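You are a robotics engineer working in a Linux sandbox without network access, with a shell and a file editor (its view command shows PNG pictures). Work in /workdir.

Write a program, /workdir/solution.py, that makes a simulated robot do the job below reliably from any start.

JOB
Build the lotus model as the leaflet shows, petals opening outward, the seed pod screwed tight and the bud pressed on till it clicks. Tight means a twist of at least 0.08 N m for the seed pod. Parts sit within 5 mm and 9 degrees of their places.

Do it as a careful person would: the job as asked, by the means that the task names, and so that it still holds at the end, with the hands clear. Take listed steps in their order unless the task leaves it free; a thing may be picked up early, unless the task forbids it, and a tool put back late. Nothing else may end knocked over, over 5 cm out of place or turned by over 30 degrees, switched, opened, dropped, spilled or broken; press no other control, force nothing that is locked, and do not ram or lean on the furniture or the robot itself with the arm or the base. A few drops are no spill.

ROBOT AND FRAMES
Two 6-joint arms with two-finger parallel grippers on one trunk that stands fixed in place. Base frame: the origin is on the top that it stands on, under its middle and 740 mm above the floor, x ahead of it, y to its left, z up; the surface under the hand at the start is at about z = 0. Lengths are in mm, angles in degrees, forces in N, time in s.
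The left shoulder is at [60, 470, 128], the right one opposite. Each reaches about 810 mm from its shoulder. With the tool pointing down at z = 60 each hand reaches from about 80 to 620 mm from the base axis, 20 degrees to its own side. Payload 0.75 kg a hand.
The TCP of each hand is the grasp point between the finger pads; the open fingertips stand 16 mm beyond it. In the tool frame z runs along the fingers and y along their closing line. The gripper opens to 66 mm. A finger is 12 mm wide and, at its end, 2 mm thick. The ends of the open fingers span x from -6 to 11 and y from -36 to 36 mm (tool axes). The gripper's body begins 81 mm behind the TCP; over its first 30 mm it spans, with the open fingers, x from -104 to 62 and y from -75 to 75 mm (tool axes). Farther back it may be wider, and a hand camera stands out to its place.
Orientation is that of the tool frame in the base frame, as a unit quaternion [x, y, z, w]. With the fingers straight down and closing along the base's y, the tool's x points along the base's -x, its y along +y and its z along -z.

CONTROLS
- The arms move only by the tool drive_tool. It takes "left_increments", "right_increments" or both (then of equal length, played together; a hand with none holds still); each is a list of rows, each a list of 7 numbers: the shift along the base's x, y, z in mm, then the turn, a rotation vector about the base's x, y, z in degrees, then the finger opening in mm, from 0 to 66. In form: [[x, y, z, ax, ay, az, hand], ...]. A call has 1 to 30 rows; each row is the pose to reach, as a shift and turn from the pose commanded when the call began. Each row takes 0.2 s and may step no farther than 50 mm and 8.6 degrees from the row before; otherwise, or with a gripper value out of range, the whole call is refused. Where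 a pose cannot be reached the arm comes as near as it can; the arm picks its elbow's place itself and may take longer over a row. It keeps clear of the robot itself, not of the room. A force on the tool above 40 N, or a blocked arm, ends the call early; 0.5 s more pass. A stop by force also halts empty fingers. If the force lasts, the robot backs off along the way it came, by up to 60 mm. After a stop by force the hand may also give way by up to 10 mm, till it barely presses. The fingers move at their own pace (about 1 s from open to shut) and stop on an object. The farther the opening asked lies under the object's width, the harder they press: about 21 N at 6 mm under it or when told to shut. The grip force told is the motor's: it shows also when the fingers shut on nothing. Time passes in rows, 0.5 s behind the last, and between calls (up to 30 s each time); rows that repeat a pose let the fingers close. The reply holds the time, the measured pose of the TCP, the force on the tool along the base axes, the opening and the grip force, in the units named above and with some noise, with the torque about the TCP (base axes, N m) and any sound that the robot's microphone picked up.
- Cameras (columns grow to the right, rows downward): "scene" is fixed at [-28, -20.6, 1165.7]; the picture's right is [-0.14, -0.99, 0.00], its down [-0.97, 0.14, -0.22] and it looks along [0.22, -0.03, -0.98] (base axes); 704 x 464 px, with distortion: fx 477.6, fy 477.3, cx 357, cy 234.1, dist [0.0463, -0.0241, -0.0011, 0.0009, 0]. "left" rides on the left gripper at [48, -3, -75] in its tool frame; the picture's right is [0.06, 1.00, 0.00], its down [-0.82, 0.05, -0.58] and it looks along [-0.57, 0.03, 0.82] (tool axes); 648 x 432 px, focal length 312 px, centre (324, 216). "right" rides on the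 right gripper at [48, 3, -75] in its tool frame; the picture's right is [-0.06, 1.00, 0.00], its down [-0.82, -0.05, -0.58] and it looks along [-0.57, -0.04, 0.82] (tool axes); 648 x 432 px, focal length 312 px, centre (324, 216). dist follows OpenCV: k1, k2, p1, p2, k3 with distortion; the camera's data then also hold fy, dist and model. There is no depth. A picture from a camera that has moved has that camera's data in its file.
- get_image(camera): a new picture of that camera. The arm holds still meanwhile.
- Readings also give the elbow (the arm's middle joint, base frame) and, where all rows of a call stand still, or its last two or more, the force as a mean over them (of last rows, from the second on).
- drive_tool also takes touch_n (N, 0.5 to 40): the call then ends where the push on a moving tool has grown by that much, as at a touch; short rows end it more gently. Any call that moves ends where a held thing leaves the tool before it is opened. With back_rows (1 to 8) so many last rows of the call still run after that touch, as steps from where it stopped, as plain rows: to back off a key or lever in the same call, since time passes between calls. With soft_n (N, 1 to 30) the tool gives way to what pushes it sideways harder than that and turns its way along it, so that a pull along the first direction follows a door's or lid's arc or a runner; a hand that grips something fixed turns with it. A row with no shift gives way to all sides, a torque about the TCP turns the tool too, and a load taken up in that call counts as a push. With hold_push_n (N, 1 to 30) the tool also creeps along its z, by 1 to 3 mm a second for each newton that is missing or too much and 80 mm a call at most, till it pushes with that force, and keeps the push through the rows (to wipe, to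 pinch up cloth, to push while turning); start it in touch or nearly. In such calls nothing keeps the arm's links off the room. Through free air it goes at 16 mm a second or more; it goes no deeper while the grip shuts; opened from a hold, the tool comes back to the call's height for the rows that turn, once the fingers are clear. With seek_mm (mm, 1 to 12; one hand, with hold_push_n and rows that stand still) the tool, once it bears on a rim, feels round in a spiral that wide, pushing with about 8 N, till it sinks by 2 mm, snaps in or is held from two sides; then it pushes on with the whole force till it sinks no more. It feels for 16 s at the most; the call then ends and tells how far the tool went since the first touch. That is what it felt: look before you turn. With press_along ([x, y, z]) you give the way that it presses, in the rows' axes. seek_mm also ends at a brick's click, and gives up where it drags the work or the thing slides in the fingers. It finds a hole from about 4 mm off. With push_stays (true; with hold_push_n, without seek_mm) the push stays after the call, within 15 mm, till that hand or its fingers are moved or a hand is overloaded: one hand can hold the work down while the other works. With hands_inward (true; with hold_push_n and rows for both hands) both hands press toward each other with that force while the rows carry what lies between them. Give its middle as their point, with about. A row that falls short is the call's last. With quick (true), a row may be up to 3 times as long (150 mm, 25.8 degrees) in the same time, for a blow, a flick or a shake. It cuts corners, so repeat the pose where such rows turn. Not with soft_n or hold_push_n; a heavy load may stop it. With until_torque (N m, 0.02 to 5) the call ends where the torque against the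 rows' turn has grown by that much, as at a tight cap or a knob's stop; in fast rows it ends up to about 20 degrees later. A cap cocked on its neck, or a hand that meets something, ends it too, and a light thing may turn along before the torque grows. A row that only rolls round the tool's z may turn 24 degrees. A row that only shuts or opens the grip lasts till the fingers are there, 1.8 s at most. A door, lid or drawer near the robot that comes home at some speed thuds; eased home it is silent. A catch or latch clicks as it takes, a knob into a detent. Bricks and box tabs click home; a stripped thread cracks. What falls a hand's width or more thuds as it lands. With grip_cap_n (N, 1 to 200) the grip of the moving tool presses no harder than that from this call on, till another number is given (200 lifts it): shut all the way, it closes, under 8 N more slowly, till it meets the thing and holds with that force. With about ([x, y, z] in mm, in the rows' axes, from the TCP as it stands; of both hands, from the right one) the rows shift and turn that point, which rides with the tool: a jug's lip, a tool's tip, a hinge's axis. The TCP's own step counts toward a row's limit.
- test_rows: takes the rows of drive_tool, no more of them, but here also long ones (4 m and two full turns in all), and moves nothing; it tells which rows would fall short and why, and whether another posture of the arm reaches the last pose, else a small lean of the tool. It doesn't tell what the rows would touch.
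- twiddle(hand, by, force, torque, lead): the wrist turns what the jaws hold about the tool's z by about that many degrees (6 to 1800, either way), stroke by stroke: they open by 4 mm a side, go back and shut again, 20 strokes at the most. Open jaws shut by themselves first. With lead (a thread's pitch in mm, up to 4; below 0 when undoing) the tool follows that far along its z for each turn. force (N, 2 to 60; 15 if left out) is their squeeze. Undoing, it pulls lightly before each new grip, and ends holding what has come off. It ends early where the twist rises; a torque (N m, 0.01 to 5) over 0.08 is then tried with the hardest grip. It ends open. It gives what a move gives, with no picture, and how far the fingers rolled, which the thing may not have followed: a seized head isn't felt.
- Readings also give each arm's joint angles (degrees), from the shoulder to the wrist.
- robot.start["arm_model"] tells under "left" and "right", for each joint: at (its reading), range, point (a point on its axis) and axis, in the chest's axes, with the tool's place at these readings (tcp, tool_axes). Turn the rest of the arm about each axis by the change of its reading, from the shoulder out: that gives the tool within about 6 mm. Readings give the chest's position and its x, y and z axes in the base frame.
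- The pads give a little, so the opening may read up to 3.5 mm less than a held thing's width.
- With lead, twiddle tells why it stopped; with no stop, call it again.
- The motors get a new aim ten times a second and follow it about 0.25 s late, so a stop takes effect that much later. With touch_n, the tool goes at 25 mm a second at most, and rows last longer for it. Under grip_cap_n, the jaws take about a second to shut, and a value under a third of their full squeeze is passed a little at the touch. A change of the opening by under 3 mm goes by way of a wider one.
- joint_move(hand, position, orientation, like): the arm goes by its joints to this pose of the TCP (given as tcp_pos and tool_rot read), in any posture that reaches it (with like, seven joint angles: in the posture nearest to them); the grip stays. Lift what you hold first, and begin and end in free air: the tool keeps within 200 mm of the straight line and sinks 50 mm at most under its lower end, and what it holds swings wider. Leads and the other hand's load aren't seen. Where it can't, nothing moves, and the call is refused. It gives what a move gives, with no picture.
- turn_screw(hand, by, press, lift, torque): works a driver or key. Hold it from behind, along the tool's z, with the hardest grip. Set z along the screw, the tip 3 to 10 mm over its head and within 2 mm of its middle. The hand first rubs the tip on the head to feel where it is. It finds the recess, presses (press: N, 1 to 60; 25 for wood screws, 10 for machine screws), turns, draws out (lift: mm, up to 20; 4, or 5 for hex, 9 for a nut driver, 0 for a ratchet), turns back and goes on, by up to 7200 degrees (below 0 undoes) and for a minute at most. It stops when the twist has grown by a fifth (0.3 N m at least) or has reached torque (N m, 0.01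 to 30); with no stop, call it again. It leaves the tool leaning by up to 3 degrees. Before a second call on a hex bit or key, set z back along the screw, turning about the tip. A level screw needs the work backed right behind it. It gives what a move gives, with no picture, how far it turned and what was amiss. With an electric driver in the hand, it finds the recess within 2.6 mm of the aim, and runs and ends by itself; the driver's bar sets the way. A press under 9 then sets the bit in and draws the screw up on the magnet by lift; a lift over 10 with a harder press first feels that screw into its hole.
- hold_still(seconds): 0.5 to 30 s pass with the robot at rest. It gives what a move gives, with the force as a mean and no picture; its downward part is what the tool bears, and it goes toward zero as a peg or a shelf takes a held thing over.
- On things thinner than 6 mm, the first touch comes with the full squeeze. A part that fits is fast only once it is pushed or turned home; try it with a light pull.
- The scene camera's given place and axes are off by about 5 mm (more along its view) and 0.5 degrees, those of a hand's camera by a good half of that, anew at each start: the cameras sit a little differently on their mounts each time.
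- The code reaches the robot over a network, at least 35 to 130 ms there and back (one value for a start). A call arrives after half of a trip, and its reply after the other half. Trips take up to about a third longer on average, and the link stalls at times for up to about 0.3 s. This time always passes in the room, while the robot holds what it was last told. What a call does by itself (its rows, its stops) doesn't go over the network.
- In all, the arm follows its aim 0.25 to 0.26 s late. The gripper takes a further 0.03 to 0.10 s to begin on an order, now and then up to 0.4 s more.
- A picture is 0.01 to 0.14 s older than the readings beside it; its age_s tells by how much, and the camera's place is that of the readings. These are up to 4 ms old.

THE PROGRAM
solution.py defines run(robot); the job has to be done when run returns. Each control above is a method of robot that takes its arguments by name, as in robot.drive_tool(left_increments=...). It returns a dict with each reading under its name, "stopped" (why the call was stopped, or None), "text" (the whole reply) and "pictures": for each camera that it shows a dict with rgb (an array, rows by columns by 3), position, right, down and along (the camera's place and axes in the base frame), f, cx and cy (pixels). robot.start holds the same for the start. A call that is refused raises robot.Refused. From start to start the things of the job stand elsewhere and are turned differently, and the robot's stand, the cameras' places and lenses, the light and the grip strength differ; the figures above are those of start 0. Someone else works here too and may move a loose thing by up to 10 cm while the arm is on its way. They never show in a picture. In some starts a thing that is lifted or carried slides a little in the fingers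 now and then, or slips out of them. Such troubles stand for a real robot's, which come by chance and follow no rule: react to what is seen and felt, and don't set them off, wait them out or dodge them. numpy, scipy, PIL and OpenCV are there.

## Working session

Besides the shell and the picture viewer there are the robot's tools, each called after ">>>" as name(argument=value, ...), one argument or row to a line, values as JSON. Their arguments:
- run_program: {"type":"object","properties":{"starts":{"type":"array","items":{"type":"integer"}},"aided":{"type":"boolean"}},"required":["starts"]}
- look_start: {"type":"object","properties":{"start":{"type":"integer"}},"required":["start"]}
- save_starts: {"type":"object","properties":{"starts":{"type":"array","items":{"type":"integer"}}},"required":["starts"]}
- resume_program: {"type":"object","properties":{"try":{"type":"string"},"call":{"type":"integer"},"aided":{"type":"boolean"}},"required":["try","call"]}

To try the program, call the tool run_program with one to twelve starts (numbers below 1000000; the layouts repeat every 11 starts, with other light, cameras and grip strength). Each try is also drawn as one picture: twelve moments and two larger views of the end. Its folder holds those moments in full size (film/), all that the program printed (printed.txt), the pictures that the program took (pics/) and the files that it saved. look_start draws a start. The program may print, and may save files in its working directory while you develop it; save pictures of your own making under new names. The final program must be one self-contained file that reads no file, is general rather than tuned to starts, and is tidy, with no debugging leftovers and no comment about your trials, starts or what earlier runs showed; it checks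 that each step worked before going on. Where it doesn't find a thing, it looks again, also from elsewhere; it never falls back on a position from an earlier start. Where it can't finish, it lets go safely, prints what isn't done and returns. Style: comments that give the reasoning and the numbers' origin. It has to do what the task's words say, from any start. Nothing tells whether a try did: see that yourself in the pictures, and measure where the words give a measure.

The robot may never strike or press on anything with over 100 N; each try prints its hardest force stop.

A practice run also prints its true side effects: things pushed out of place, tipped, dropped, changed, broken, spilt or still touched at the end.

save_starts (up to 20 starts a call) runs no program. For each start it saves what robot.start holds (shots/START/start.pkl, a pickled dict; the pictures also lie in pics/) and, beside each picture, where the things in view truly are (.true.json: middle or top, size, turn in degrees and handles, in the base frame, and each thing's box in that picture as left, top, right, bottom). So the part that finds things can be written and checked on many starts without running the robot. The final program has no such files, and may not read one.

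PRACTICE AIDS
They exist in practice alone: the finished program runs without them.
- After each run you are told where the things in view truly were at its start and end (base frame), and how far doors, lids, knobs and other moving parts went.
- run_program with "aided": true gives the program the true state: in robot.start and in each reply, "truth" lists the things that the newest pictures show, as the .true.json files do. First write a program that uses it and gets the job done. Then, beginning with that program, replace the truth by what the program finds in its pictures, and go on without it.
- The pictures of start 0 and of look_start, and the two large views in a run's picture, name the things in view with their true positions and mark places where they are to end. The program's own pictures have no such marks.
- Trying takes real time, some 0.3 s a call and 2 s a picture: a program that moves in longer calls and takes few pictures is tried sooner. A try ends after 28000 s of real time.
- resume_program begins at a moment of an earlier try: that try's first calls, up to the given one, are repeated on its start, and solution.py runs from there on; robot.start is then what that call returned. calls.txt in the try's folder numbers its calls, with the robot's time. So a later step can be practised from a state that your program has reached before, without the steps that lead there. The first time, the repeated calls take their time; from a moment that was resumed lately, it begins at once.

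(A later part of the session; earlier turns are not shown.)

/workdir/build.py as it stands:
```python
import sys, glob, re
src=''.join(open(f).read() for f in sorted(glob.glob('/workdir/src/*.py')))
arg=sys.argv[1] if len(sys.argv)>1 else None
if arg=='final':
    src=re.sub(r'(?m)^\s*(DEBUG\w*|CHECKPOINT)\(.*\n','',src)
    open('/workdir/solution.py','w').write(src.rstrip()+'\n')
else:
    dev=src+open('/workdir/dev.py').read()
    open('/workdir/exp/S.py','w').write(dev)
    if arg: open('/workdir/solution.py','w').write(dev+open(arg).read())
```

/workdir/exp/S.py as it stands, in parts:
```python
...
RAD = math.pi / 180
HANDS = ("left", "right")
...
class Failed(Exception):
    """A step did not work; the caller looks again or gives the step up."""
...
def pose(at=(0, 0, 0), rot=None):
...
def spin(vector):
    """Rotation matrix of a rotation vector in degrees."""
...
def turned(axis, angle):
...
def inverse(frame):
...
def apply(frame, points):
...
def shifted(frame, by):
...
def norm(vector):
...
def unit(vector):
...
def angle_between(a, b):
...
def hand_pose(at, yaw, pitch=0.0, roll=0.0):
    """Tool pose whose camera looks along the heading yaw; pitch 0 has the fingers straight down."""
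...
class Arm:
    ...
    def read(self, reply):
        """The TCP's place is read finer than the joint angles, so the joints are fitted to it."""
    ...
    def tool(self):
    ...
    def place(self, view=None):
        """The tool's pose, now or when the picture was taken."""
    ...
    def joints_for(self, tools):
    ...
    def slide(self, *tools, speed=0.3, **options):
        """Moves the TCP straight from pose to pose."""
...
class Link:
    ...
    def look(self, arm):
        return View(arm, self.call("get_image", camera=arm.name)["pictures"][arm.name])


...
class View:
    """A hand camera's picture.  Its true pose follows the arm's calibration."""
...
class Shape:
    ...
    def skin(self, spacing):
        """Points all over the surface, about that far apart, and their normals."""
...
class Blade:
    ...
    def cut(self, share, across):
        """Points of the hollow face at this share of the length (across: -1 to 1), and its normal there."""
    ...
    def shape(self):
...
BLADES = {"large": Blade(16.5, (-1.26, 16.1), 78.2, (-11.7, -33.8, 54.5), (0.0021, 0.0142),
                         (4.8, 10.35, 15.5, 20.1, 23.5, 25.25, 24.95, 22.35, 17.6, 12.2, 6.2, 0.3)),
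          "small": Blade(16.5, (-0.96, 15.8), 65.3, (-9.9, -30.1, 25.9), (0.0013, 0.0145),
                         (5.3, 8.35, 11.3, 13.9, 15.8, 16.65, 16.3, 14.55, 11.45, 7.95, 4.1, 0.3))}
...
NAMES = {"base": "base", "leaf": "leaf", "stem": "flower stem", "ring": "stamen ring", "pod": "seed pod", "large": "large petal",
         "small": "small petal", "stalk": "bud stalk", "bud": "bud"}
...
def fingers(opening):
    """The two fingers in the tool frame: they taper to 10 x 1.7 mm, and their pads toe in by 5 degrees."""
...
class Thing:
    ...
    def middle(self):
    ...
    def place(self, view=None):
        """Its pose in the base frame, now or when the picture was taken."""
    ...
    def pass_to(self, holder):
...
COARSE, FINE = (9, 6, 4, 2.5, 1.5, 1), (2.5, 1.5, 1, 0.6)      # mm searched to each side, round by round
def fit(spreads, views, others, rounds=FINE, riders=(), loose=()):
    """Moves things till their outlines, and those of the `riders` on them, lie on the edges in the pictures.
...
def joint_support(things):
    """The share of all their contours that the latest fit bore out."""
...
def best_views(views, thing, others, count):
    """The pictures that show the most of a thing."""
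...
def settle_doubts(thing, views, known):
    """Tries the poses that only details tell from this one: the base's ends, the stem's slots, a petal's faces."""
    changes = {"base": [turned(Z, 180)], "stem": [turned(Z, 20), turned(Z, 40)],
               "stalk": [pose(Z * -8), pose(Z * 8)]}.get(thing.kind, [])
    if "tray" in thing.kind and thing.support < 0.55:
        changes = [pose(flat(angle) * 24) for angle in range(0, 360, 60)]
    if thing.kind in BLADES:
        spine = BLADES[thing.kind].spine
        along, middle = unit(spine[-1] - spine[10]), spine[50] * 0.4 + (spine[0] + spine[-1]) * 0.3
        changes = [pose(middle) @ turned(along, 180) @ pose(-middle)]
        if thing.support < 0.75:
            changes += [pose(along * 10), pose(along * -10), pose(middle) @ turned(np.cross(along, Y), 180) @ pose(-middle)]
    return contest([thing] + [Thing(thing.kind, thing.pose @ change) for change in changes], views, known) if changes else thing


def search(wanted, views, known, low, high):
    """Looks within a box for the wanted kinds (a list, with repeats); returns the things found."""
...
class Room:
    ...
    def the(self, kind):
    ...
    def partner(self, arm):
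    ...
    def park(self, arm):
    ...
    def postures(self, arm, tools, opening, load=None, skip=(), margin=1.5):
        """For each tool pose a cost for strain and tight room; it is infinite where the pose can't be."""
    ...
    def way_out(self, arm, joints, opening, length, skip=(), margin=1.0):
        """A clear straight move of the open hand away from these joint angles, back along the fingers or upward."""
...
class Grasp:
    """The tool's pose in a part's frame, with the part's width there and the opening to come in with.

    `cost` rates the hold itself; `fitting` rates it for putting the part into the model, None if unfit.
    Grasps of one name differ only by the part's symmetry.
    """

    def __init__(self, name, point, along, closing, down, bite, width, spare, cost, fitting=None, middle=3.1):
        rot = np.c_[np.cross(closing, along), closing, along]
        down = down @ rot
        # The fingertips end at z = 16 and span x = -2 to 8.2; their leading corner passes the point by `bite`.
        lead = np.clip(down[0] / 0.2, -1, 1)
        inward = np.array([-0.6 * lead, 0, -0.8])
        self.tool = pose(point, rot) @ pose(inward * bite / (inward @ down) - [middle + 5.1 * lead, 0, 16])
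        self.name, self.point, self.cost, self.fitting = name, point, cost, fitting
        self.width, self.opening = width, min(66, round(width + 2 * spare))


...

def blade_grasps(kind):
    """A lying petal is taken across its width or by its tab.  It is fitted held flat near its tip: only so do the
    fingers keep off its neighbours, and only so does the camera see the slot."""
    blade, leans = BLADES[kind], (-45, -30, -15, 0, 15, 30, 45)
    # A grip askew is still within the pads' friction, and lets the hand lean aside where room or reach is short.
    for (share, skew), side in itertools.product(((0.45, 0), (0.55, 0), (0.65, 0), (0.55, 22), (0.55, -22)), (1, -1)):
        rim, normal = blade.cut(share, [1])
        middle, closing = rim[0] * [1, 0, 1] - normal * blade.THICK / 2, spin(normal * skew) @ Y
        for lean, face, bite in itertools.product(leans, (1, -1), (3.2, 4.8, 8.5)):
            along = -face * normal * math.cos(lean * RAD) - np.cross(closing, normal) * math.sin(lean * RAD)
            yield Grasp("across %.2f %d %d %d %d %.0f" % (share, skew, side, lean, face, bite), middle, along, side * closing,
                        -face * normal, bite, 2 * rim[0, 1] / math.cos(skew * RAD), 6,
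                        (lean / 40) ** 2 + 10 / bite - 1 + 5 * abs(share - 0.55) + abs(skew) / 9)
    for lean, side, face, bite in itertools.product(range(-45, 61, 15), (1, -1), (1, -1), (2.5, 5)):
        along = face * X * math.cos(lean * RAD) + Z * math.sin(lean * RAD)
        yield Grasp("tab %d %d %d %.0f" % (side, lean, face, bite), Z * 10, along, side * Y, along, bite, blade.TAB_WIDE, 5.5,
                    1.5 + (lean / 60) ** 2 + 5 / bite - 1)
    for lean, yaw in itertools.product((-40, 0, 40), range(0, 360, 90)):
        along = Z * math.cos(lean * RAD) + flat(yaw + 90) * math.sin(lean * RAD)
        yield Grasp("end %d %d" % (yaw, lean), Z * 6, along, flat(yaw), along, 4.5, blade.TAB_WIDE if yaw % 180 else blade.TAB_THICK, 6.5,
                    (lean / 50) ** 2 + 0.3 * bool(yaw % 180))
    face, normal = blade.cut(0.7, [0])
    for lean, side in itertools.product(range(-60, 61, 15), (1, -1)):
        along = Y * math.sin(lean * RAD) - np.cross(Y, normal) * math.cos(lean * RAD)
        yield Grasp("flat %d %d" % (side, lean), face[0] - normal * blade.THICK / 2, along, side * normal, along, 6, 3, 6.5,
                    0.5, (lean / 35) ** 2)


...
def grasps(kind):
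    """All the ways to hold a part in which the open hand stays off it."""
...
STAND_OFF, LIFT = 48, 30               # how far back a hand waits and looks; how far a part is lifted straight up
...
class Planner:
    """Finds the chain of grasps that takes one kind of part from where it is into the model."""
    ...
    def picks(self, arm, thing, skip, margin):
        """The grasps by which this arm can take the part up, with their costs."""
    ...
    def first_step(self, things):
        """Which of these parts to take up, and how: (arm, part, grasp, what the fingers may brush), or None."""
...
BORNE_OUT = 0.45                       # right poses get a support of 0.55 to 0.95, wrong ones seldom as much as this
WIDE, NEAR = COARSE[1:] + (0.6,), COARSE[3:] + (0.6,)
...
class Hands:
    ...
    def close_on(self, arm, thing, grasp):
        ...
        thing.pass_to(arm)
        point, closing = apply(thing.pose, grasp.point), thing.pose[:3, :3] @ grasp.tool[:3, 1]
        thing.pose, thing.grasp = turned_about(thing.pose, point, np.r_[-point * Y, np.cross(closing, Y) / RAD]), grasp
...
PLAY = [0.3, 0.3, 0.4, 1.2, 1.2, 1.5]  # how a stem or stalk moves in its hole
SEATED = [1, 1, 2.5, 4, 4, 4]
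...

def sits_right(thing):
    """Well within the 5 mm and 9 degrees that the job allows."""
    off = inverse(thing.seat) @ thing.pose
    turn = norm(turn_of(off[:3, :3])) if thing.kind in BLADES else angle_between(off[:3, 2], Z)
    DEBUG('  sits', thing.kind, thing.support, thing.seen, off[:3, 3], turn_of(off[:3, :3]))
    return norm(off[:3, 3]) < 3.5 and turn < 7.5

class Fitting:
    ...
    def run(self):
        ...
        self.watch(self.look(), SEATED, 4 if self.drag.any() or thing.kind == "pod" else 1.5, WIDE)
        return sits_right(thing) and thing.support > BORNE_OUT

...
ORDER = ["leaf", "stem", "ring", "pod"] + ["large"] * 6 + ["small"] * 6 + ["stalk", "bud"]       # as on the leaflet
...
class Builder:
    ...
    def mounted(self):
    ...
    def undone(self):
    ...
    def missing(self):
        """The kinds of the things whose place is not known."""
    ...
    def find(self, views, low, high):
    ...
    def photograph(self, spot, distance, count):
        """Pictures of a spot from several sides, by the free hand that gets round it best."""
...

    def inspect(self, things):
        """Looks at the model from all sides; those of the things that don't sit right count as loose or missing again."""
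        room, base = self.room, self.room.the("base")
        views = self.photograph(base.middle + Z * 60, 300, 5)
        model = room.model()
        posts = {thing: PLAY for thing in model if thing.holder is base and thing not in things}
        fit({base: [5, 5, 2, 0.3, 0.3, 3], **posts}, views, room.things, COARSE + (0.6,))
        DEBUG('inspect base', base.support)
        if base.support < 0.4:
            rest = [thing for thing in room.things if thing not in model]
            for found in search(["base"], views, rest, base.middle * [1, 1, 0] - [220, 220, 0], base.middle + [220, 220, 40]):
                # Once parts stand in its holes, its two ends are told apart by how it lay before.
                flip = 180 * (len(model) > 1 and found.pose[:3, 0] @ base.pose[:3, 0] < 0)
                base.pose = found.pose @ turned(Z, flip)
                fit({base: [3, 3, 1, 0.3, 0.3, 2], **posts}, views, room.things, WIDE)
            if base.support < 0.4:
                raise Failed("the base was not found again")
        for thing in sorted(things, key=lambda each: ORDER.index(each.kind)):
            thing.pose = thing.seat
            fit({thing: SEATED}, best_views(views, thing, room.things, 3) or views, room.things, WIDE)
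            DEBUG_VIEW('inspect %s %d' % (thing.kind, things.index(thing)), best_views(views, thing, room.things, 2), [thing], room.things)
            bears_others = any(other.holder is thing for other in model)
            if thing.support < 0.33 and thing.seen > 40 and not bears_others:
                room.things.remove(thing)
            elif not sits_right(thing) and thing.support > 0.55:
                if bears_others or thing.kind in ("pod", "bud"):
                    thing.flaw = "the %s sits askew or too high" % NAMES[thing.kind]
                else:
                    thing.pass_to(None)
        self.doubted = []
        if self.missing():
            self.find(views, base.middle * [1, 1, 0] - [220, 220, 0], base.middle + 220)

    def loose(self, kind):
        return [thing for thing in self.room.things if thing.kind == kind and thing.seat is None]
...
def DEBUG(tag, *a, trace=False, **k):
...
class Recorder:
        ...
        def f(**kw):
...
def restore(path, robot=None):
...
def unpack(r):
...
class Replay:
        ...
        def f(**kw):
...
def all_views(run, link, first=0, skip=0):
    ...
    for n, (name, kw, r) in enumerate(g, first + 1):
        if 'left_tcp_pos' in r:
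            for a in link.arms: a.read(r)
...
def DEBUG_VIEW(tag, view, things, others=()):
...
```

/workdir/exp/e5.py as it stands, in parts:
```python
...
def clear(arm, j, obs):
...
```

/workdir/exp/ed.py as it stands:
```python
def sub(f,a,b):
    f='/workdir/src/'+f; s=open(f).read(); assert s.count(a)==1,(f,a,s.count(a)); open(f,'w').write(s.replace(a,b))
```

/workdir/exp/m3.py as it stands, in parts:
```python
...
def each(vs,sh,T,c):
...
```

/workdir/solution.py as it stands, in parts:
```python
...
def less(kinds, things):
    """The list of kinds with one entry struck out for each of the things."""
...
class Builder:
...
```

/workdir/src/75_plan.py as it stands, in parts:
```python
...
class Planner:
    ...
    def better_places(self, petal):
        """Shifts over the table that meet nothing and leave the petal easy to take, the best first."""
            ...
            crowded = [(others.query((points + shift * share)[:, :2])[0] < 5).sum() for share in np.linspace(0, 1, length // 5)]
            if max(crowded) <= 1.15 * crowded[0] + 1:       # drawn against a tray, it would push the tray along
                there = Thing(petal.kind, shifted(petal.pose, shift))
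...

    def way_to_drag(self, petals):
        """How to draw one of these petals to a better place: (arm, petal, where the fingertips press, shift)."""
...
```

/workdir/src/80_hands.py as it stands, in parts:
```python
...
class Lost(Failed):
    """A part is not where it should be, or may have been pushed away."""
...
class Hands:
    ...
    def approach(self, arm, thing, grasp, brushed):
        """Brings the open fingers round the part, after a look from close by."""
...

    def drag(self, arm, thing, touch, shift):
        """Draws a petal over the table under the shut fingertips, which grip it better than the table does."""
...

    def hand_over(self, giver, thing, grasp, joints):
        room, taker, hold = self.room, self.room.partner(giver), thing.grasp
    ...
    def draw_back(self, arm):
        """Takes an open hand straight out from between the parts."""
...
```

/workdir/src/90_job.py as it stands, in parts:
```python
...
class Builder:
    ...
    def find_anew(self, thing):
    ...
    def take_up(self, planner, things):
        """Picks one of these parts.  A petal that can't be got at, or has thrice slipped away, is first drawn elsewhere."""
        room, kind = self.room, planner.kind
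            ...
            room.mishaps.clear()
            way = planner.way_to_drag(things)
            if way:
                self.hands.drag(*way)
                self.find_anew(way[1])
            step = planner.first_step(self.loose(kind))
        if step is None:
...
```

```bash
cd /workdir/exp && cat > p.py <<'EOF'
from ed import sub
sub('70_grasps.py', '''    Grasps of one name differ only by the part's symmetry.
    """

    def __init__(self, name, point, along, closing, down, bite, width, spare, cost, fitting=None, middle=3.1):
        rot = np.c_[np.cross(closing, along), closing, along]
''', '''    The hand may come in turned by `askew`, a rotation vector; the part then squares up as the fingers shut.
    Grasps of one name differ only by the part's symmetry.
    """

    def __init__(self, name, point, along, closing, down, bite, width, spare, cost, fitting=None, middle=3.1, askew=(0, 0, 0)):
        rot = spin(askew) @ np.c_[np.cross(closing, along), closing, along]
''')
sub('70_grasps.py', "self.name, self.point, self.cost, self.fitting = name, point, cost, fitting", "self.name, self.point, self.closing, self.cost, self.fitting = name, point, closing, cost, fitting")
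sub('70_grasps.py', '''    for lean, side, face, bite in itertools.product(range(-45, 61, 15), (1, -1), (1, -1), (2.5, 5)):
        along = face * X * math.cos(lean * RAD) + Z * math.sin(lean * RAD)
        yield Grasp("tab %d %d %d %.0f" % (side, lean, face, bite), Z * 10, along, side * Y, along, bite, blade.TAB_WIDE, 5.5,
                    1.5 + (lean / 60) ** 2 + 5 / bite - 1)
''', '''    for lean, side, face, bite, roll, skew in itertools.product(range(-45, 61, 15), (1, -1), (1, -1), (2.5, 5), (0, 18, -18), (0, 22, -22)):
        along = face * X * math.cos(lean * RAD) + Z * math.sin(lean * RAD)
        yield Grasp("tab %d %d %d %.0f %d %d" % (side, lean, face, bite, roll, skew), Z * 10, along, side * Y, along, bite, blade.TAB_WIDE,
                    5.5 + abs(skew) / 11, 0.5 + (lean / 45) ** 2 + 5 / bite + (abs(roll) + abs(skew)) / 14,
                    askew=roll * np.cross(Y, along) + skew * along)
    for share, edge in itertools.product((0.4, 0.55, 0.7), (1, -1)):
        (rim, within), _ = blade.cut(share, [edge, 0.7 * edge])
        inward, lengthwise = unit(within - rim), unit(blade.cut(share + 0.03, [edge])[0][0] - blade.cut(share - 0.03, [edge])[0][0])
        lengthwise = unit(lengthwise - inward * (lengthwise @ inward))
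        normal = edge * np.cross(lengthwise, inward)
        for lean, steep, side in itertools.product((-30, -15, 0, 15, 30), (0, 14, 26), (1, -1)):
            yield Grasp("rim %.2f %d %d %d %d" % (share, edge, side, lean, steep), rim + 3 * inward - normal * blade.THICK / 2,
                        spin(normal * lean) @ inward, side * normal, inward, 3, 3, 4.5, RIM + (lean / 40) ** 2 + steep / 13,
                        askew=np.cross(normal, inward) * steep)
''')
sub('70_grasps.py', "def blade_grasps(kind):", "RIM = 2\n\n\ndef blade_grasps(kind):")
sub('80_hands.py', "thing.pose[:3, :3] @ grasp.tool[:3, 1]", "thing.pose[:3, :3] @ grasp.closing")
EOF
python3 p.py; cd ..; python3 build.py; cd exp; export OMP_NUM_THREADS=1 OPENBLAS_NUM_THREADS=1; cat > hard.py <<'EOF'
from g4 import *
import S,glob,time
S.DEBUG=lambda *a,**k:0
cases=[('017_start44','0621','large',(179,46)),('017_start44','0621','small',(451,-352)),('017_start45','057','large',(195,388)),('017_start57','0775','small',(212,-457)),('017_start57','0775','small',(404,-355)),('017_start54','0876','small',(489,-54)),('017_start52','0797','small',(399,-92))]
for run,ck,kind,at in cases:
    fs=sorted(glob.glob('/workdir/runs/%s/ck/*before*.ck'%run)); f=min(fs,key=lambda f:abs(int(f.split('/')[-1][:4])-int(ck.ljust(4,'9'))))
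    B=restore(f); room=B.room; room.mishaps=[]
    t=min(B.loose(kind),key=lambda t:norm(t.middle[:2]-at)); P=Planner(room,kind); print(run,kind,t.middle.round())
    for arm in room.arms:
        ps=sorted(P.picks(arm,t,[t],0.8),key=lambda o:o[0]); out=[]
        for fam in ('across','tab','rim'):
            q=[(c,g) for c,g in ps if g.name.startswith(fam)]
            ok=[(c,g) for c,g in q[:8] if room.way_out(arm,arm.joints_for(t.place()@g.tool),g.opening,STAND_OFF,[],0.8)]
            if q: out.append('%s n=%d %s'%(fam,len(q),['%.1f %s'%(c,g.name[len(fam):]) for c,g in ok[:2]]))
        if out: print('   ',arm.name,*out)
    t0=time.process_time(); s=P.first_step([t]); print('    ->',s and (s[0].name,s[2].name,len(s[3])),'%.0fs'%(time.process_time()-t0))
EOF
cat > t.py <<'EOF'
from S import *
for k in BLADES:
    print(k,collections.Counter(g.name.split()[0] for g in grasps(k)),collections.Counter(g.name.split()[0] for g in blade_grasps(k)))
    n0=BLADES[k].cut(.55,[0])[1]
    for g in grasps(k):
        if g.name.startswith('rim 0.55') and g.name.split()[3:5]==['1','0']: print(g.name,'elev',round(90-angle_between(g.tool[:3,2],-n0)),(g.closing@n0).round(2))
EOF
python3 t.py; python3 hard.py
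```

```text
large Counter({'across': 420, 'tab': 268, 'rim': 180, 'flat': 18, 'end': 12}) Counter({'tab': 576, 'across': 420, 'rim': 180, 'flat': 18, 'end': 12})
rim 0.55 1 1 0 0 elev 31 -0.85
rim 0.55 1 1 0 14 elev 17 -0.85
rim 0.55 1 1 0 26 elev 5 -0.85
rim 0.55 -1 1 0 0 elev 31 -0.85
rim 0.55 -1 1 0 14 elev 17 -0.85
rim 0.55 -1 1 0 26 elev 5 -0.85
small Counter({'tab': 426, 'across': 420, 'rim': 180, 'flat': 18, 'end': 12}) Counter({'tab': 576, 'across': 420, 'rim': 180, 'flat': 18, 'end': 12})
rim 0.55 1 1 0 0 elev 22 -0.93
rim 0.55 1 1 0 14 elev 8 -0.93
rim 0.55 1 1 0 26 elev -4 -0.93
rim 0.55 -1 1 0 0 elev 22 -0.93
rim 0.55 -1 1 0 14 elev 8 -0.93
rim 0.55 -1 1 0 26 elev -4 -0.93
017_start44 large [179.  46.   5.]
    left tab n=2 ['7.3  1 -45 1 2 -18 0', '7.5  1 -45 1 5 -18 0'] rim n=28 ['2.0  0.55 -1 -1 0 0', '2.0  0.70 -1 -1 0 0']
    right tab n=4 ['4.9  1 -45 1 2 -18 0', '5.0  1 -45 1 5 -18 0'] rim n=10 ['2.0  0.55 -1 -1 0 0', '2.0  0.70 -1 -1 0 0']
    -> ('right', 'rim 0.55 -1 -1 0 0', 0) 0s
017_start44 small [ 451. -352.    3.]
    right tab n=1 ['8.7  -1 -30 1 2 -18 -22']
    -> ('right', 'tab -1 -30 1 2 -18 -22', 0) 1s
017_start45 large [195. 388.   1.]
    left tab n=11 ['5.5  1 -45 1 2 18 0', '5.5  -1 -45 1 2 18 0']
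    -> ('left', 'tab 1 -45 1 2 18 0', 0) 19s
017_start57 small [ 212. -457.    5.]
    right across n=2 ['9.2  0.55 -22 -1 45 1 3', '9.2  0.55 -22 -1 45 1 5'] tab n=8 ['7.0  1 -15 1 2 -18 0', '7.0  -1 -15 1 2 -18 0']
    -> ('right', 'tab -1 -15 1 2 -18 0', 0) 2s
017_start57 small [ 405. -354.   13.]
    right tab n=1 ['7.4  -1 0 1 2 -18 0']
    -> ('right', 'tab -1 0 1 2 -18 0', 0) 1s
017_start54 small [489. -54.   3.]
    right tab n=5 ['6.7  -1 -30 1 2 18 0', '8.0  -1 -45 1 2 18 -22']
    -> ('right', 'tab -1 -30 1 2 18 0', 0) 1s
017_start52 small [399. -92.  11.]
    left tab n=6 ['5.9  1 30 1 2 0 0', '8.3  1 30 1 2 0 22']
    right tab n=62 ['3.7  -1 -30 1 2 0 0', '3.7  1 -30 1 2 0 0']
    -> ('right', 'tab -1 -30 1 2 0 0', 0) 0s
```

```bash
cd /workdir/exp && cat > p.py <<'EOF'
from ed import sub
sub('70_grasps.py', "normal = edge * np.cross(lengthwise, inward)", "normal = edge * np.cross(inward, lengthwise)")
sub('70_grasps.py', "(0, 14, 26), (1, -1))", "(0, 18, 32), (1, -1))")
EOF
python3 p.py; cd ..; python3 build.py; cd exp; export OMP_NUM_THREADS=1 OPENBLAS_NUM_THREADS=1; python3 t.py | head -4; python3 hard.py
```

```text
large Counter({'across': 420, 'tab': 268, 'rim': 180, 'flat': 18, 'end': 12}) Counter({'tab': 576, 'across': 420, 'rim': 180, 'flat': 18, 'end': 12})
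rim 0.55 1 1 0 0 elev 31 0.85
rim 0.55 1 1 0 18 elev 49 0.85
rim 0.55 1 1 0 32 elev 63 0.85
017_start44 large [179.  46.   5.]
    left tab n=2 ['7.3  1 -45 1 2 -18 0', '7.5  1 -45 1 5 -18 0'] rim n=53 ['2.0  0.55 -1 1 0 0', '2.0  0.70 -1 1 0 0']
    right tab n=4 ['4.9  1 -45 1 2 -18 0', '5.0  1 -45 1 5 -18 0'] rim n=15 ['2.0  0.55 -1 1 0 0', '2.0  0.70 -1 1 0 0']
    -> ('right', 'rim 0.55 -1 1 0 0', 0) 0s
017_start44 small [ 451. -352.    3.]
    right tab n=1 ['8.7  -1 -30 1 2 -18 -22'] rim n=24 ['6.9  0.40 -1 1 -15 18', '6.9  0.40 -1 -1 -15 18']
    -> ('right', 'rim 0.40 -1 1 -15 18', 0) 1s
017_start45 large [195. 388.   1.]
    left tab n=11 ['5.5  1 -45 1 2 18 0', '5.5  -1 -45 1 2 18 0'] rim n=39 ['4.2  0.55 1 -1 -15 18', '4.7  0.40 1 -1 15 32']
    -> ('left', 'rim 0.55 1 -1 -15 18', 0) 15s
017_start57 small [ 212. -457.    5.]
    right across n=2 ['9.2  0.55 -22 -1 45 1 3', '9.2  0.55 -22 -1 45 1 5'] tab n=8 ['7.0  1 -15 1 2 -18 0', '7.0  -1 -15 1 2 -18 0']
    -> ('right', 'tab -1 -15 1 2 -18 0', 0) 2s
017_start57 small [ 405. -354.   13.]
    right tab n=1 ['7.4  -1 0 1 2 -18 0']
    -> ('right', 'tab -1 0 1 2 -18 0', 0) 1s
017_start54 small [489. -54.   3.]
    right tab n=5 ['6.7  -1 -30 1 2 18 0', '8.0  -1 -45 1 2 18 -22'] rim n=2 ['8.8  0.40 1 -1 15 32', '9.6  0.40 1 -1 30 32']
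    -> ('right', 'tab -1 -30 1 2 18 0', 0) 1s
017_start52 small [399. -92.  11.]
    left tab n=6 ['5.9  1 30 1 2 0 0', '8.3  1 30 1 2 0 22']
    right tab n=62 ['3.7  -1 -30 1 2 0 0', '3.7  1 -30 1 2 0 0']
    -> ('right', 'tab -1 -30 1 2 0 0', 0) 1s
```

```bash
cd /workdir/exp && python3 - <<'EOF'
import re
f='/workdir/src/75_plan.py'; s=open(f).read()
s=s[:s.index('    def way_to_drag')]+'''    def way_to_push(self, petals):
        """How to push one of these petals to a better place: (arm, petal, where the shut fingers start, their shift)."""
        room = self.room
        turns = [hand_pose(0 * X, *angles)[:3, :3] for angles in itertools.product(range(0, 360, 30), (0, 20, 40), range(0, 360, 45))]
        for petal in petals:
            points, back = apply(petal.pose, petal.shape.skin(3)[0]), inverse(petal.pose)
            middle = np.r_[points[:, :2].mean(0), points[:, 2].min() + 3]
            for shift, run_up, arm in itertools.product(self.better_places(petal)[:14], (4, 12), room.arms):
                way = unit(shift)
                behind = ((middle - points[abs((points - middle) @ np.cross(Z, way)) < 7]) @ way).max()
                start, shift = apply(back, middle - way * (behind + 6 + run_up)), shift + way * run_up
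                touches = [Grasp("push", start, turn[:, 2], turn[:, 1], -back[:3, 2], 0, 0, 1, 0) for turn in back[:3, :3] @ turns]
                tools = petal.pose @ np.array([touch.tool for touch in touches])
                costs = room.postures(arm, tools, 2) + room.chance.random(len(tools))
                for share in np.linspace(0.2, 1, 5) if np.isfinite(costs).any() else ():
                    costs += room.postures(arm, tools + pose(shift * share) - np.eye(4), 2, skip=[petal], margin=3.5) / 3
                for k in np.argsort(costs)[:min(12, np.isfinite(costs).sum())]:
                    if all(room.way_out(arm, arm.joints_for(shifted(tools[k], by)), 2, STAND_OFF, skip)
                           for by, skip in ((0 * X, []), (shift, [petal]))):
                        DEBUG('push', arm.name, petal.middle.round(), shift.round(), cost=costs[k], lean=angle_between(tools[k][:3, 2], -Z))
                        return arm, petal, touches[k], shift
        return None
'''
open(f,'w').write(s)
from ed import sub
sub('75_plan.py', "drawn against a tray, it would push the tray along", "pushed against a tray, it would take the tray along")
s=open('/workdir/src/80_hands.py').read()
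a=s.index('    def drag(self'); b=s.index('    def hand_over')
s=s[:a]+'''    def push(self, arm, thing, touch, shift):
        """Pushes a petal over the table with the side of the shut fingers."""
        self.room.park(self.room.partner(arm))
        self.approach(arm, thing, touch, [])
        arm.slide(shifted(thing.place() @ touch.tool, shift), speed=0.12, free=False)
        thing.pose = shifted(thing.pose, shift + 5 * unit(shift))
        self.draw_back(arm)

'''+s[b:]
open('/workdir/src/80_hands.py','w').write(s)
sub('90_job.py', """            way = planner.way_to_drag(things)
            if way:
                self.hands.drag(*way)
                self.find_anew(way[1])
""", """            way = planner.way_to_push([thing for thing in things if thing.middle[2] < 40])       # not one in the flower
            if way:
                try:
                    self.hands.push(*way)
                except Failed as trouble:
                    raise Lost(way[1], str(trouble)) from trouble
                self.find_anew(way[1])
""")
sub('90_job.py', "is first drawn elsewhere", "is first pushed elsewhere")
EOF
cd ..; python3 build.py; cd exp; export OMP_NUM_THREADS=1 OPENBLAS_NUM_THREADS=1; sed -e '/for arm in room.arms:/,$d' hard.py > hard2.py; cat >> hard2.py <<'EOF'
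    t0=time.process_time(); w=P.way_to_push([t]); print('    ->',w and (w[0].name,w[3].round(),(t.pose@w[2].tool)[:3,2].round(2),apply(t.pose,w[2].point).round()),'%.0fs'%(time.process_time()-t0))
EOF
python3 hard2.py; cd ..; awk '$1>=880 && $1<=925' runs/017_start47/log.txt | sed 's/np.float64//g' | cut -c1-190 | head -22; awk '$1>=975 && $1<=995' runs/017_start48/log.txt | sed 's/np.float64//g' | cut -c1-190 | tail -8;  awk '$1>=790 && $1<=800' runs/017_start52/log.txt | sed 's/np.float64//g' | cut -c1-190 | tail -3
```

```text
017_start44 large [179.  46.   5.]
    -> ('left', array([-14.,  25.,   0.]), array([-0.34,  0.  , -0.94]), array([194.,  21.,   1.])) 6s
017_start44 small [ 451. -352.    3.]
    -> ('right', array([ 25., -15.,   0.]), array([ 0.3 , -0.17, -0.94]), array([ 429., -337.,    2.])) 5s
017_start45 large [195. 388.   1.]
    -> ('left', array([ -0., -54.,   0.]), array([-0.56, -0.32, -0.77]), array([194., 427.,   1.])) 5s
017_start57 small [ 212. -457.    5.]
    -> ('right', array([ 0., 79.,  0.]), array([-0.3 , -0.17, -0.94]), array([ 213., -508.,    4.])) 4s
017_start57 small [ 405. -354.   13.]
    -> ('right', array([ 0., 79.,  0.]), array([ 0.17,  0.3 , -0.94]), array([ 405., -405.,   12.])) 1s
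017_start54 small [489. -54.   3.]
    -> ('right', array([-27., -47.,   0.]), array([ 0.17,  0.3 , -0.94]), array([501., -30.,   2.])) 2s
017_start52 small [399. -92.  11.]
    -> ('right', array([79.,  0.,  0.]), array([ 0.,  0., -1.]), array([349., -92.,  10.])) 4s
 882  1513   sight small [(0.93)] moved=[ 0.3 -0.9  0.1  0.6  0.1 -0.1]
 884  1516   sight small [(0.89)] moved=[ 1.5  2.2 -0.9  0.   0.7 -0. ]
 886  1520   at grasp 0.53 [ 0.03  0.37  0.5   0.09  0.26 -0.03]
 888  1522   gripped flat 1 15 opening=3.2 width=3
 892  1526   sight small [(0.82)] moved=[-0.5 -0.1  1.8  1.8  0.4  0. ]
 892  1526 next right fit=1.75 relay=inf grasp=None at=None
 895  1537 lookout [-33.33  -5.17 107.92 -39.45  60.18  73.27] drag=[0. 0. 0.]
 899  1543   watch 0.63 0.09 foot=[ 9.51  0.37 40.57] held=[-0.1  0.   0.3  0.   0.2  0.6] base=[ 0.1 -0.2  0.4 -0.5] shift=[-0.1  0.1 -1.1]
 899  1543   model 0.6 moved=1.7
 899  1543   sight small [(0.79)] moved=[-0.2 -0.4 -0.   0.4 -0.3  0.2]
 899  1543   watch 0.79 0.60 0.09 foot=[10.36  0.5  40.64] held=[ 0.1 -0.  -0.1  0.  -0.   0.1] base=[-0.2 -0.  -0.1  0.1] shift=[-0.2 -0.3 -1.1]
 902  1549   sight small [(0.76)] moved=[-0.1  0.1 -0.1 -0.   0.1 -0.1]
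 902  1549   watch 0.76 0.62 0.16 foot=[ 2.52  1.31 21.06] held=[ 0.1  0.  -0.1  0.  -0.1  0.1] base=[ 0.2 -0.1 -0.2  0.1] shift=[-0.3 -0.1 -0.9]
 903  1552   peck 0 [0. 0.] felt=[-0.38 -0.16  9.15]
 905  1552   sight small [(0.57), (0.55), (0.56)] moved=[-1.2 -0.3  2.4  1.4  2.9  1.5]
 905  1552   watch 0.56 0.52 0.11 foot=[ 0.22 -1.45  7.03] held=[ 0.2  0.  -0.2  0.4 -0.2  0.9] base=[ 0.3 -0.2 -0.1  0. ] shift=[-0.6 -0.7 -0.8]
 908  1556   sight small [(0.83)] moved=[ 1.1  0.1 -1.9 -1.7 -3.1 -2.4]
 908  1556   watch 0.82 0.49 0.05 foot=[-0.12  0.75  2.52] held=[ 0.1  0.  -0.1 -0.   0.2 -0. ] base=[-0.2  0.4  0.2  0. ] shift=[-0.4  0.4 -0.6]
 908  1556   fitting failed where=lean_on:327 < push_home:2112 < enter:2094 < run:2184
 909  1558 TROUBLE the right arm can't reach that far where=slide:318 < move:2076 < run:2189 < mount:2385 < build:2420
 913  1562 next right fit=inf relay=12.76 grasp=across 0.55 0 1 -15 1 8 at=[ 400. -100.  240.]
 916  1567   sight small [(0.74)] moved=[ 0.8  0.3  0.1 -0.2  0.3 -0.3]
 976  1596   sight stalk [(0.88)] moved=[-0.2 -0.   0.1  0.   0.5 -0.4]
 976  1596   watch 0.89 0.52 foot=[-0.52  0.3  15.41] held=[ 0.1  0.  -0.2 -0.   0.  -0.1] base=[-0.1 -0.1 -0.   0.2] shift=[ 0.2  0.2 -0.9]
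 979  1598   sight stalk [(0.89)] moved=[ 0.3  0.  -0.3  0.2  1.3  0.2]
 979  1598   watch 0.88 0.47 foot=[-0.19  0.07  0.33] held=[-0.  -0.   0.  -0.1 -0.  -0. ] base=[-0.  -0.1  0.   0.1] shift=[ 0.4 -0.1 -1. ]
 984  1603   watch 0.91 0.57 foot=[-0.04  0.1   0.32] held=[-0.  -0.7  0.3  0.5 -0.1  0.5] base=[ 0.1  0.1  0.1 -0.3] shift=[ 0.1 -0.5 -1.1]
 984  1603   sits stalk 0.91 151 [-0.04  0.1   0.32] [-0.27  0.42  0.53]
 984  1603 plan left [364. -28.  15.] round 1 -90 0 cost=6.92 brushed=0
 985  1608 TROUBLE no free way for the left arm where=pick:1903 < take_up:2365 < mount:2376 < build:2420
 796  1395 plan right [399. -92.  11.] tab -1 -30 1 2 cost=10.75 brushed=0
 800  1405   sight small [(0.38)] moved=[ 0.1 -0.3 -0.7 -0.5  0.2 -0. ]
 800  1405 TROUBLE the small petal is not where it was where=pick:1903 < take_up:2365 < mount:2376 < build:2420
```

```bash
cd /workdir && ls runs/017_start52/dv | grep -E "^(0800|086[0-9]|089[0-6])" ; ls runs/017_start50/dv | grep -E "^007"; awk '$1>=60 && $1<=110' runs/017_start50/log.txt | sed 's/np.float64//g' | cut -c1-150 | grep -v -E "calib|^ \[|^  +[0-9]+ +[0-9]+ +[0-9]+" | head -16; python3 exp/mont.py runs/017_start52/dv/0800_sight_small_r_right.jpg runs/017_start52/dv/086*sight* runs/017_start50/dv/007*sight* -o v/m.png -c 2 -s 0.5 2>&1 | tail -1
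```

```text
0800_sight_small_r.jpg
0860_watch_small_l.jpg
0860_watch_small_r.jpg
0864_sight_small_l.jpg
0896_sight_small_r.jpg
0074_sight_leaf_l.jpg
  71   128 found; missing []
  71   128 stock leaflet [622, -32, 131] 0.28 left tray [357, 247, 13] 0.72 right tray [361, -323, 14] 0.65 base [335, -38, 12] 0.63 leaf [203, -203, 
  71   128 plan left [ 203. -203.   68.] round 1 -135 0 cost=7.19 brushed=0
  74   164   sight leaf [(0.63)] moved=[ 1.  -1.2 -1.  -0.8  0.3 -0.7]
  76   168   at grasp 0.58 [-0.52  0.56  0.57 -0.13 -0.03 -0.02]
  78   170   gripped round 1 -135 0 opening=0.2 width=7.8
  79   171 TROUBLE the fingers did not close on the leaf where=pick:1903 < take_up:2365 < mount:2376 < build:2420
  95   202   tray left tray 0.62 206 [ 0.7  1.5 -0.2  0.   0.  -0.1]
  95   202   tray right tray 0.55 419 [ 0.6  0.1  0.1 -0.  -0.   0.1]
  95   202 found; missing []
  95   202 plan right [ 203. -202.   34.] round 0 0 0 cost=1.5 brushed=0
  98   210   sight leaf [(0.84)] moved=[ 0.4 -0.3 -0.9  0.3 -0.1  0.1]
 100   214   at grasp 0.47 [-0.33 -0.6  -0.01 -0.1  -0.01  0.16]
 102   216   gripped round 0 0 0 opening=16.7 width=17.3
 104   218   sight leaf [(0.8)] moved=[-0.4  0.5 -0.4 -0.3 -0.3 -0.1]
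 104   218 next right fit=0.0 relay=inf grasp=None at=None
FileNotFoundError: [Errno 2] No such file or directory: 'runs/017_start52/dv/0800_sight_small_r_right.jpg'
```

```bash
cd /workdir && python3 exp/mont.py runs/017_start52/dv/0800_sight_small_r.jpg runs/017_start52/dv/0864_sight_small_l.jpg runs/017_start52/dv/0896_sight_small_r.jpg runs/017_start50/dv/0074_sight_leaf_l.jpg -o v/m.png -c 2 -s 0.5 && ls -la v/m.png
```

```text
-rw-r--r-- 1 agent agent 1035718 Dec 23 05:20 v/m.png
```

View /workdir/v/m.png

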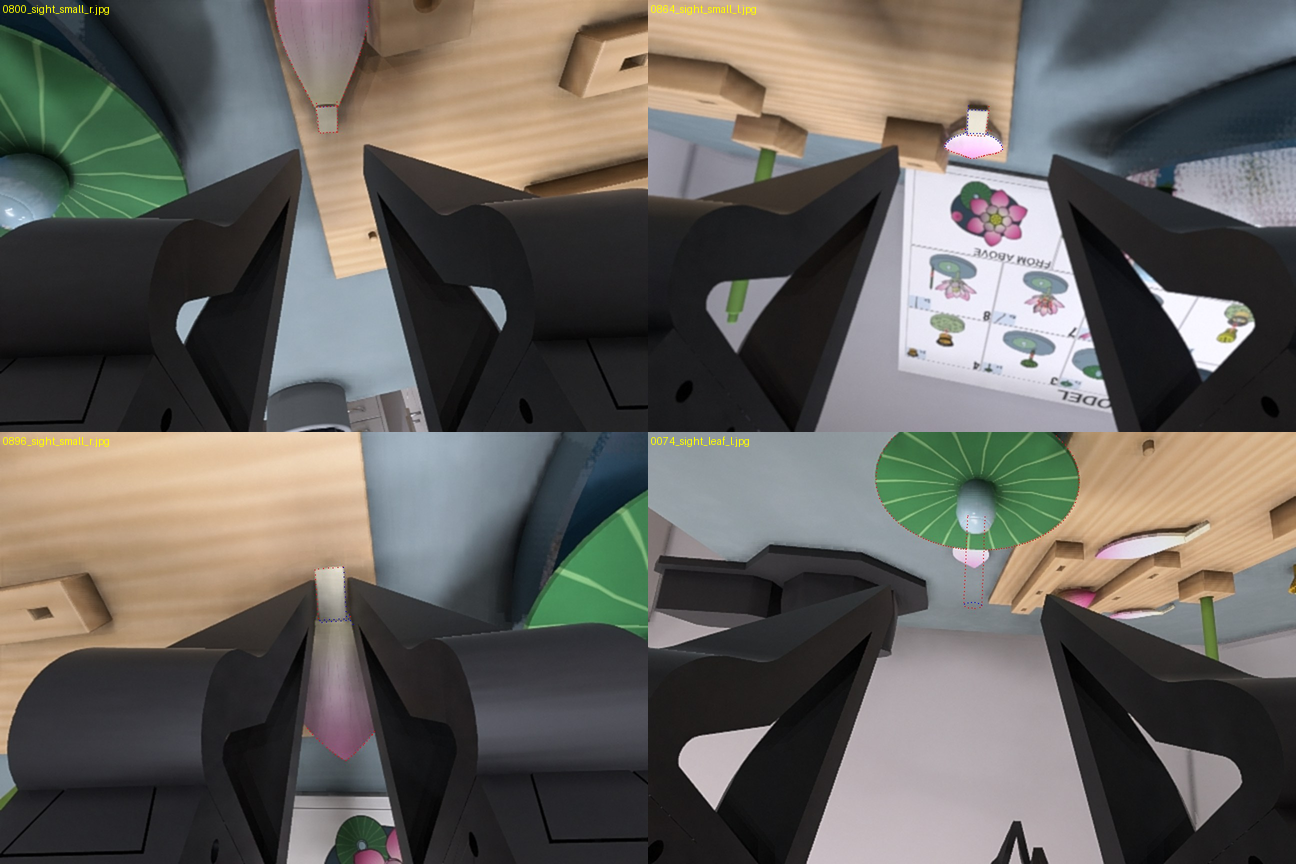

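```bash
cd /workdir/exp && python3 - <<'EOF'
from ed import sub
f='/workdir/src/90_job.py'; s=open(f).read()
a=s.index('    def inspect(self'); b=s.index('    def loose(self')
s=s[:a]+'''    def inspect(self, things):
        """Looks at the model from all sides; those of the things that don't sit right count as loose or missing again."""
        room, base = self.room, self.room.the("base")
        views, model = self.photograph(base.middle + Z * 60, 300, 5), room.model()
        low, high = base.middle * [1, 1, 0] - [220, 220, 0], base.middle + 220

        def stands(spread, rounds):
            fit({base: spread, **{thing: PLAY for thing in model if thing.holder is base}}, views, room.things, rounds, model)
            DEBUG('inspect base', base.support, joint_support(model))
            return max(base.support, joint_support(model)) > 0.4

        if not stands([5, 5, 2, 0.3, 0.3, 3], COARSE + (0.6,)):
            for found in search(["base"], views, [thing for thing in room.things if thing not in model], low, high - Z * 180):
                # Once parts stand in its holes, its two ends are told apart by how it lay before.
                base.pose = found.pose @ turned(Z, 180 * (len(model) > 1 and found.pose[:3, 0] @ base.pose[:3, 0] < 0))
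            if not stands([3, 3, 1, 0.3, 0.3, 2], WIDE):
                raise Failed("the base was not found again")
        for thing in sorted(things, key=lambda each: ORDER.index(each.kind)):
            riders = [other for other in model if other.holder is thing]
            thing.pose = thing.seat
            fit({thing: SEATED}, views, room.things, WIDE, riders)
            DEBUG_VIEW('inspect %s %d' % (thing.kind, things.index(thing)), best_views(views, thing, room.things, 2), [thing], room.things)
            if thing.support < 0.27 and thing.seen > 40 and not riders:
                room.things.remove(thing)
            elif not sits_right(thing, 5, 9.5) and thing.support > 0.55:
                if riders or thing.kind in ("pod", "bud"):
                    thing.flaw = "the %s sits askew or too high" % NAMES[thing.kind]
                else:
                    thing.pass_to(None)
        self.doubted = []
        if self.missing():
            self.find(views, low, high)

'''+s[b:]
open(f,'w').write(s)
sub('80_hands.py','''def sits_right(thing):
    """Well within the 5 mm and 9 degrees that the job allows."""
''','''def sits_right(thing, shift, angle):
''')
sub('80_hands.py',"return norm(off[:3, 3]) < 3.5 and turn < 7.5","return norm(off[:3, 3]) < shift and turn < angle")
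sub('80_hands.py',"return sits_right(thing) and thing.support > BORNE_OUT","return sits_right(thing, 3.5, 7.5) and thing.support > BORNE_OUT       # well within the 5 mm and 9 degrees allowed")
sub('55_finding.py','''"stalk": [pose(Z * -8), pose(Z * 8)]}''','''"stalk": [pose(Z * -8), pose(Z * 8)], "leaf": [pose(Z * 100) @ turned(X, 180)]}''')
sub('55_finding.py',"the base's ends, the stem's slots, a petal's faces.","the base's ends, the stem's slots, the faces of leaf and petals.")
EOF
cd ..; python3 build.py; cd exp; export OMP_NUM_THREADS=1 OPENBLAS_NUM_THREADS=1; cat > insp.py <<'EOF'
from g4 import *
import S,glob,time
out=[]
def D(tag,*a,**k):
    if 'sits' in tag: out.append((a[0],a[1],a[2],norm(a[3]),norm(a[4]) if a[0] in BLADES else norm(a[4][:2])))
    if 'inspect' in tag: print('   base %.2f joint %.2f'%a,end='')
S.DEBUG=D
for run in sys.argv[1:]:
    f=sorted(glob.glob('/workdir/runs/%s/ck/*before_end.ck'%run))
    if not f: continue
    f=f[-2] if len(f)>1 and run!='017_start50' else f[0]; n=int(f.split('/')[-1][:4]); R=Replay(run)
    for _ in range(n): next(R.g)
    B=restore(f,R); out.clear(); t0=time.process_time()
    vs=[]
    def photo(*a):
        for name,kw,r in R.g:
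            for arm in B.link.arms:
                if 'left_tcp_pos' in r: arm.read(r)
            if name=='get_image':
                arm=B.link.arms[HANDS.index(kw['camera'])]; vs.append(View(arm,unpack(r)['pictures'][arm.name]))
                if len(vs)==5: break
        return vs
    B.photograph=photo; print(run,end='')
    try: B.inspect(B.mounted())
    except Failed as e: print(e)
    w=lambda i,s:'%s %.2f'%(lambda o:(o[0],o[i]))(max(out,key=lambda o:s*o[i]))
    print('  n',len(out),'min support',w(1,-1),'| max mm',w(3,1),'| max deg',w(4,1),'| undone',B.undone(),'%.0fs'%(time.process_time()-t0))
EOF
(python3 insp.py 017_start{45,47,48,49,50,51,52,53} > /tmp/a.txt 2>&1 & python3 insp.py 017_start54 016_start{33,39,31,41,34,46,40} > /tmp/b.txt 2>&1; wait); cat /tmp/a.txt /tmp/b.txt
```

```text
017_start45   base 0.47 joint 0.62  n 18 min support stem 0.54 | max mm large 1.03 | max deg large 4.87 | undone [] 11s
017_start47   base 0.50 joint 0.66  n 18 min support ring 0.57 | max mm small 0.94 | max deg small 5.01 | undone [] 14s
017_start48   base 0.68 joint 0.72  n 18 min support ring 0.66 | max mm large 0.81 | max deg large 4.17 | undone [] 9s
017_start49   base 0.46 joint 0.62  n 18 min support stem 0.52 | max mm large 1.37 | max deg large 5.04 | undone [] 12s
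017_start50   base 0.65 joint 0.58  n 18 min support stem 0.34 | max mm small 1.63 | max deg large 4.49 | undone [] 11s
017_start51   base 0.53 joint 0.67  n 18 min support stem 0.64 | max mm leaf 0.98 | max deg large 4.11 | undone [] 10s
017_start52   base 0.35 joint 0.55  n 18 min support stem 0.35 | max mm large 1.12 | max deg small 4.78 | undone [] 11s
017_start53   base 0.64 joint 0.61  n 18 min support stem 0.47 | max mm large 1.15 | max deg large 5.64 | undone [] 11s
017_start54   base 0.55 joint 0.65  n 18 min support stem 0.55 | max mm large 1.14 | max deg large 4.56 | undone [] 11s
016_start33   base 0.66 joint 0.56  n 18 min support stem 0.30 | max mm large 1.10 | max deg large 4.47 | undone [] 11s
016_start39   base 0.66 joint 0.59  n 18 min support stem 0.53 | max mm small 1.51 | max deg small 5.62 | undone [] 10s
016_start31   base 0.65 joint 0.61  n 18 min support stem 0.42 | max mm large 1.52 | max deg large 5.36 | undone [] 12s
016_start41   base 0.45 joint 0.62  n 18 min support stem 0.60 | max mm ring 0.91 | max deg small 4.80 | undone [] 14s
016_start34   base 0.50 joint 0.65  n 18 min support stem 0.62 | max mm large 1.30 | max deg small 5.30 | undone [] 12s
016_start46   base 0.68 joint 0.69  n 18 min support ring 0.56 | max mm large 1.12 | max deg large 4.36 | undone [] 11s
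016_start40   base 0.52 joint 0.62  n 18 min support stem 0.58 | max mm large 1.00 | max deg large 4.16 | undone [] 11s
```

```bash
cd /workdir && cat > exp/rim.py <<'EOF'

def _undone(self): return [k for k in less(ORDER, self.mounted()) if k not in ('ring', 'pod', 'stalk', 'bud')]
Builder.undone = _undone
_picks = Planner.picks
_mode = [0]
def picks(self, arm, thing, skip, margin):
    out = []
    for c, g in _picks(self, arm, thing, skip, margin):
        n = g.name.split()
        if _mode[0] == 1 and n[0] == 'rim': c -= 14 + 2 * (n[-1] == '32')
        if _mode[0] == 2 and n[0] == 'tab' and n[-2:] != ['0', '0']: c -= 14 + 1.5 * (n[-1] != '0' and n[-2] != '0')
        out.append((c, g))
    return out
Planner.picks = picks
_take = Builder.take_up; _pushed = set()
def take_up(self, planner, things):
    _mode[0] = 0
    if planner.kind in BLADES:
        key = (planner.kind, len(things))
        if len(things) in (6, 4, 3) and key not in _pushed:
            _pushed.add(key); way = planner.way_to_push(things[::-1][len(things) % 3:])
            if way:
                first = way[1].middle
                try: self.hands.push(*way)
                except Failed as trouble: raise Lost(way[1], str(trouble)) from trouble
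                self.find_anew(way[1]); things = self.loose(planner.kind)
                DEBUG('pushed', way[3].round(), (things[-1].middle - first).round(), self.missing())
        _mode[0] = 2 if len(things) in (5, 2) else 1
    return _take(self, planner, things)
Builder.take_up = take_up
EOF
python3 build.py exp/rim.py && cp solution.py exp/sol018.py && cd exp && export OMP_NUM_THREADS=1 OPENBLAS_NUM_THREADS=1 && cat dry.py | head -30; timeout 500 python3 dry.py 009_start11 63 2>&1 | tail -3;  grep -E "TROUBLE|push|plan|failed|Trace|Error|END" /tmp/dry/log.txt | cut -c1-160 | head -30
```

```text
import runpy,sys,os
os.makedirs('/tmp/dry',exist_ok=True); os.chdir('/tmp/dry')
g=runpy.run_path('/workdir/solution.py'); G=g['run'].__globals__
G['SURVEY']=G['SURVEY'][2:]
real=G['fit']; fake=G['Fake'](sys.argv[1],int(sys.argv[2]))
def fit(spreads,views,others,rounds=(),riders=(),loose=(),**k):
    if fake.left>0 or not fake.moved: return real(spreads,views,others,rounds,riders,loose,**k)
    for t in list(spreads)+list(riders): t.support,t.seen=.9,200
G['fit']=fit; G['DEBUG_VIEW']=lambda *a,**k:0
close=G['Hands'].close_on
def close_on(s,arm,thing,grasp): fake.width[arm.name]=grasp.width-1; close(s,arm,thing,grasp)
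G['Hands'].close_on=close_on
G["Fitting"].screw_home=lambda s:0; G["Fitting"].click_home=lambda s:1
G["run"](fake)
The lotus is built.
  63   104 plan right [ 129. -316.   34.] round 0 0 0 cost=0.01 brushed=0
  95   137 plan left [362.  81.  70.] round 0 15 30 cost=0.44 brushed=0
 127   178 push left [ 54. 320.   3.] [ 27. -47.   0.] cost=8.43 lean=40.0
 145   216 pushed [ 27. -47.   0.] [  94. -179.   -0.] ['large']
 145   216 plan right [178.  46.   7.] tab 1 -30 1 5 -18 0 cost=-4.02 brushed=0
 188   270 push left [418. 357.   3.] [ 25. -15.   0.] cost=2.43 lean=40.0
 205   300 pushed [ 25. -15.   0.] [ 3. 14. 10.] ['large']
 205   300 plan left [313. 162.  25.] rim 0.40 -1 1 0 32 cost=2.58 brushed=0
 247   351 push left [421. 371.  13.] [-14.  25.   0.] cost=2.68 lean=20.0
 264   383 pushed [-14.  25.   0.] [ 0. -4.  0.] ['large']
 264   383 plan left [422. 367.  13.] rim 0.40 1 -1 0 32 cost=2.57 brushed=0
 308   444 plan left [494. 257.   3.] tab 1 0 1 2 18 0 cost=5.06 brushed=0
 352   503 plan left [148. 140.   3.] rim 0.55 1 1 0 32 cost=3.32 brushed=0
 461   675 plan left [419. 376.  31.] rim 0.40 1 1 -15 0 cost=8.75 brushed=0
 519   753 push right [ 227. -539.    3.] [54.  0.  0.] cost=7.51 lean=40.0
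 537   791 pushed [54.  0.  0.] [105. 105.  46.] []
 537   791 plan right [ 292. -501.   18.] rim 0.40 1 1 15 0 cost=-5.46 brushed=0
 581   848 plan right [ 394. -455.   10.] tab -1 -15 1 2 18 0 cost=-3.67 brushed=0
 627   913 push right [ 282. -596.    2.] [ 0. 29.  0.] cost=3.6 lean=20.0
 645   950 pushed [ 0. 29.  0.] [-26.  12.   1.] []
 645   950 plan right [ 332. -433.   49.] rim 0.40 -1 1 0 32 cost=-4.65 brushed=0
 687  1001 push right [ 256. -584.    4.] [25. 14.  0.] cost=2.45 lean=0.0
 705  1037 pushed [25. 14.  0.] [ 83. 145.  46.] []
 705  1037 plan right [ 339. -439.   49.] rim 0.40 1 1 -15 32 cost=0.61 brushed=0
 763  1116 plan right [ 356. -576.    2.] tab -1 -15 1 2 0 -22 cost=2.91 brushed=0
 822  1200 plan right [ 450. -352.    3.] rim 0.40 -1 1 -15 32 cost=4.29 brushed=0
 893  1311 END cpu=105.24 mb=249
```

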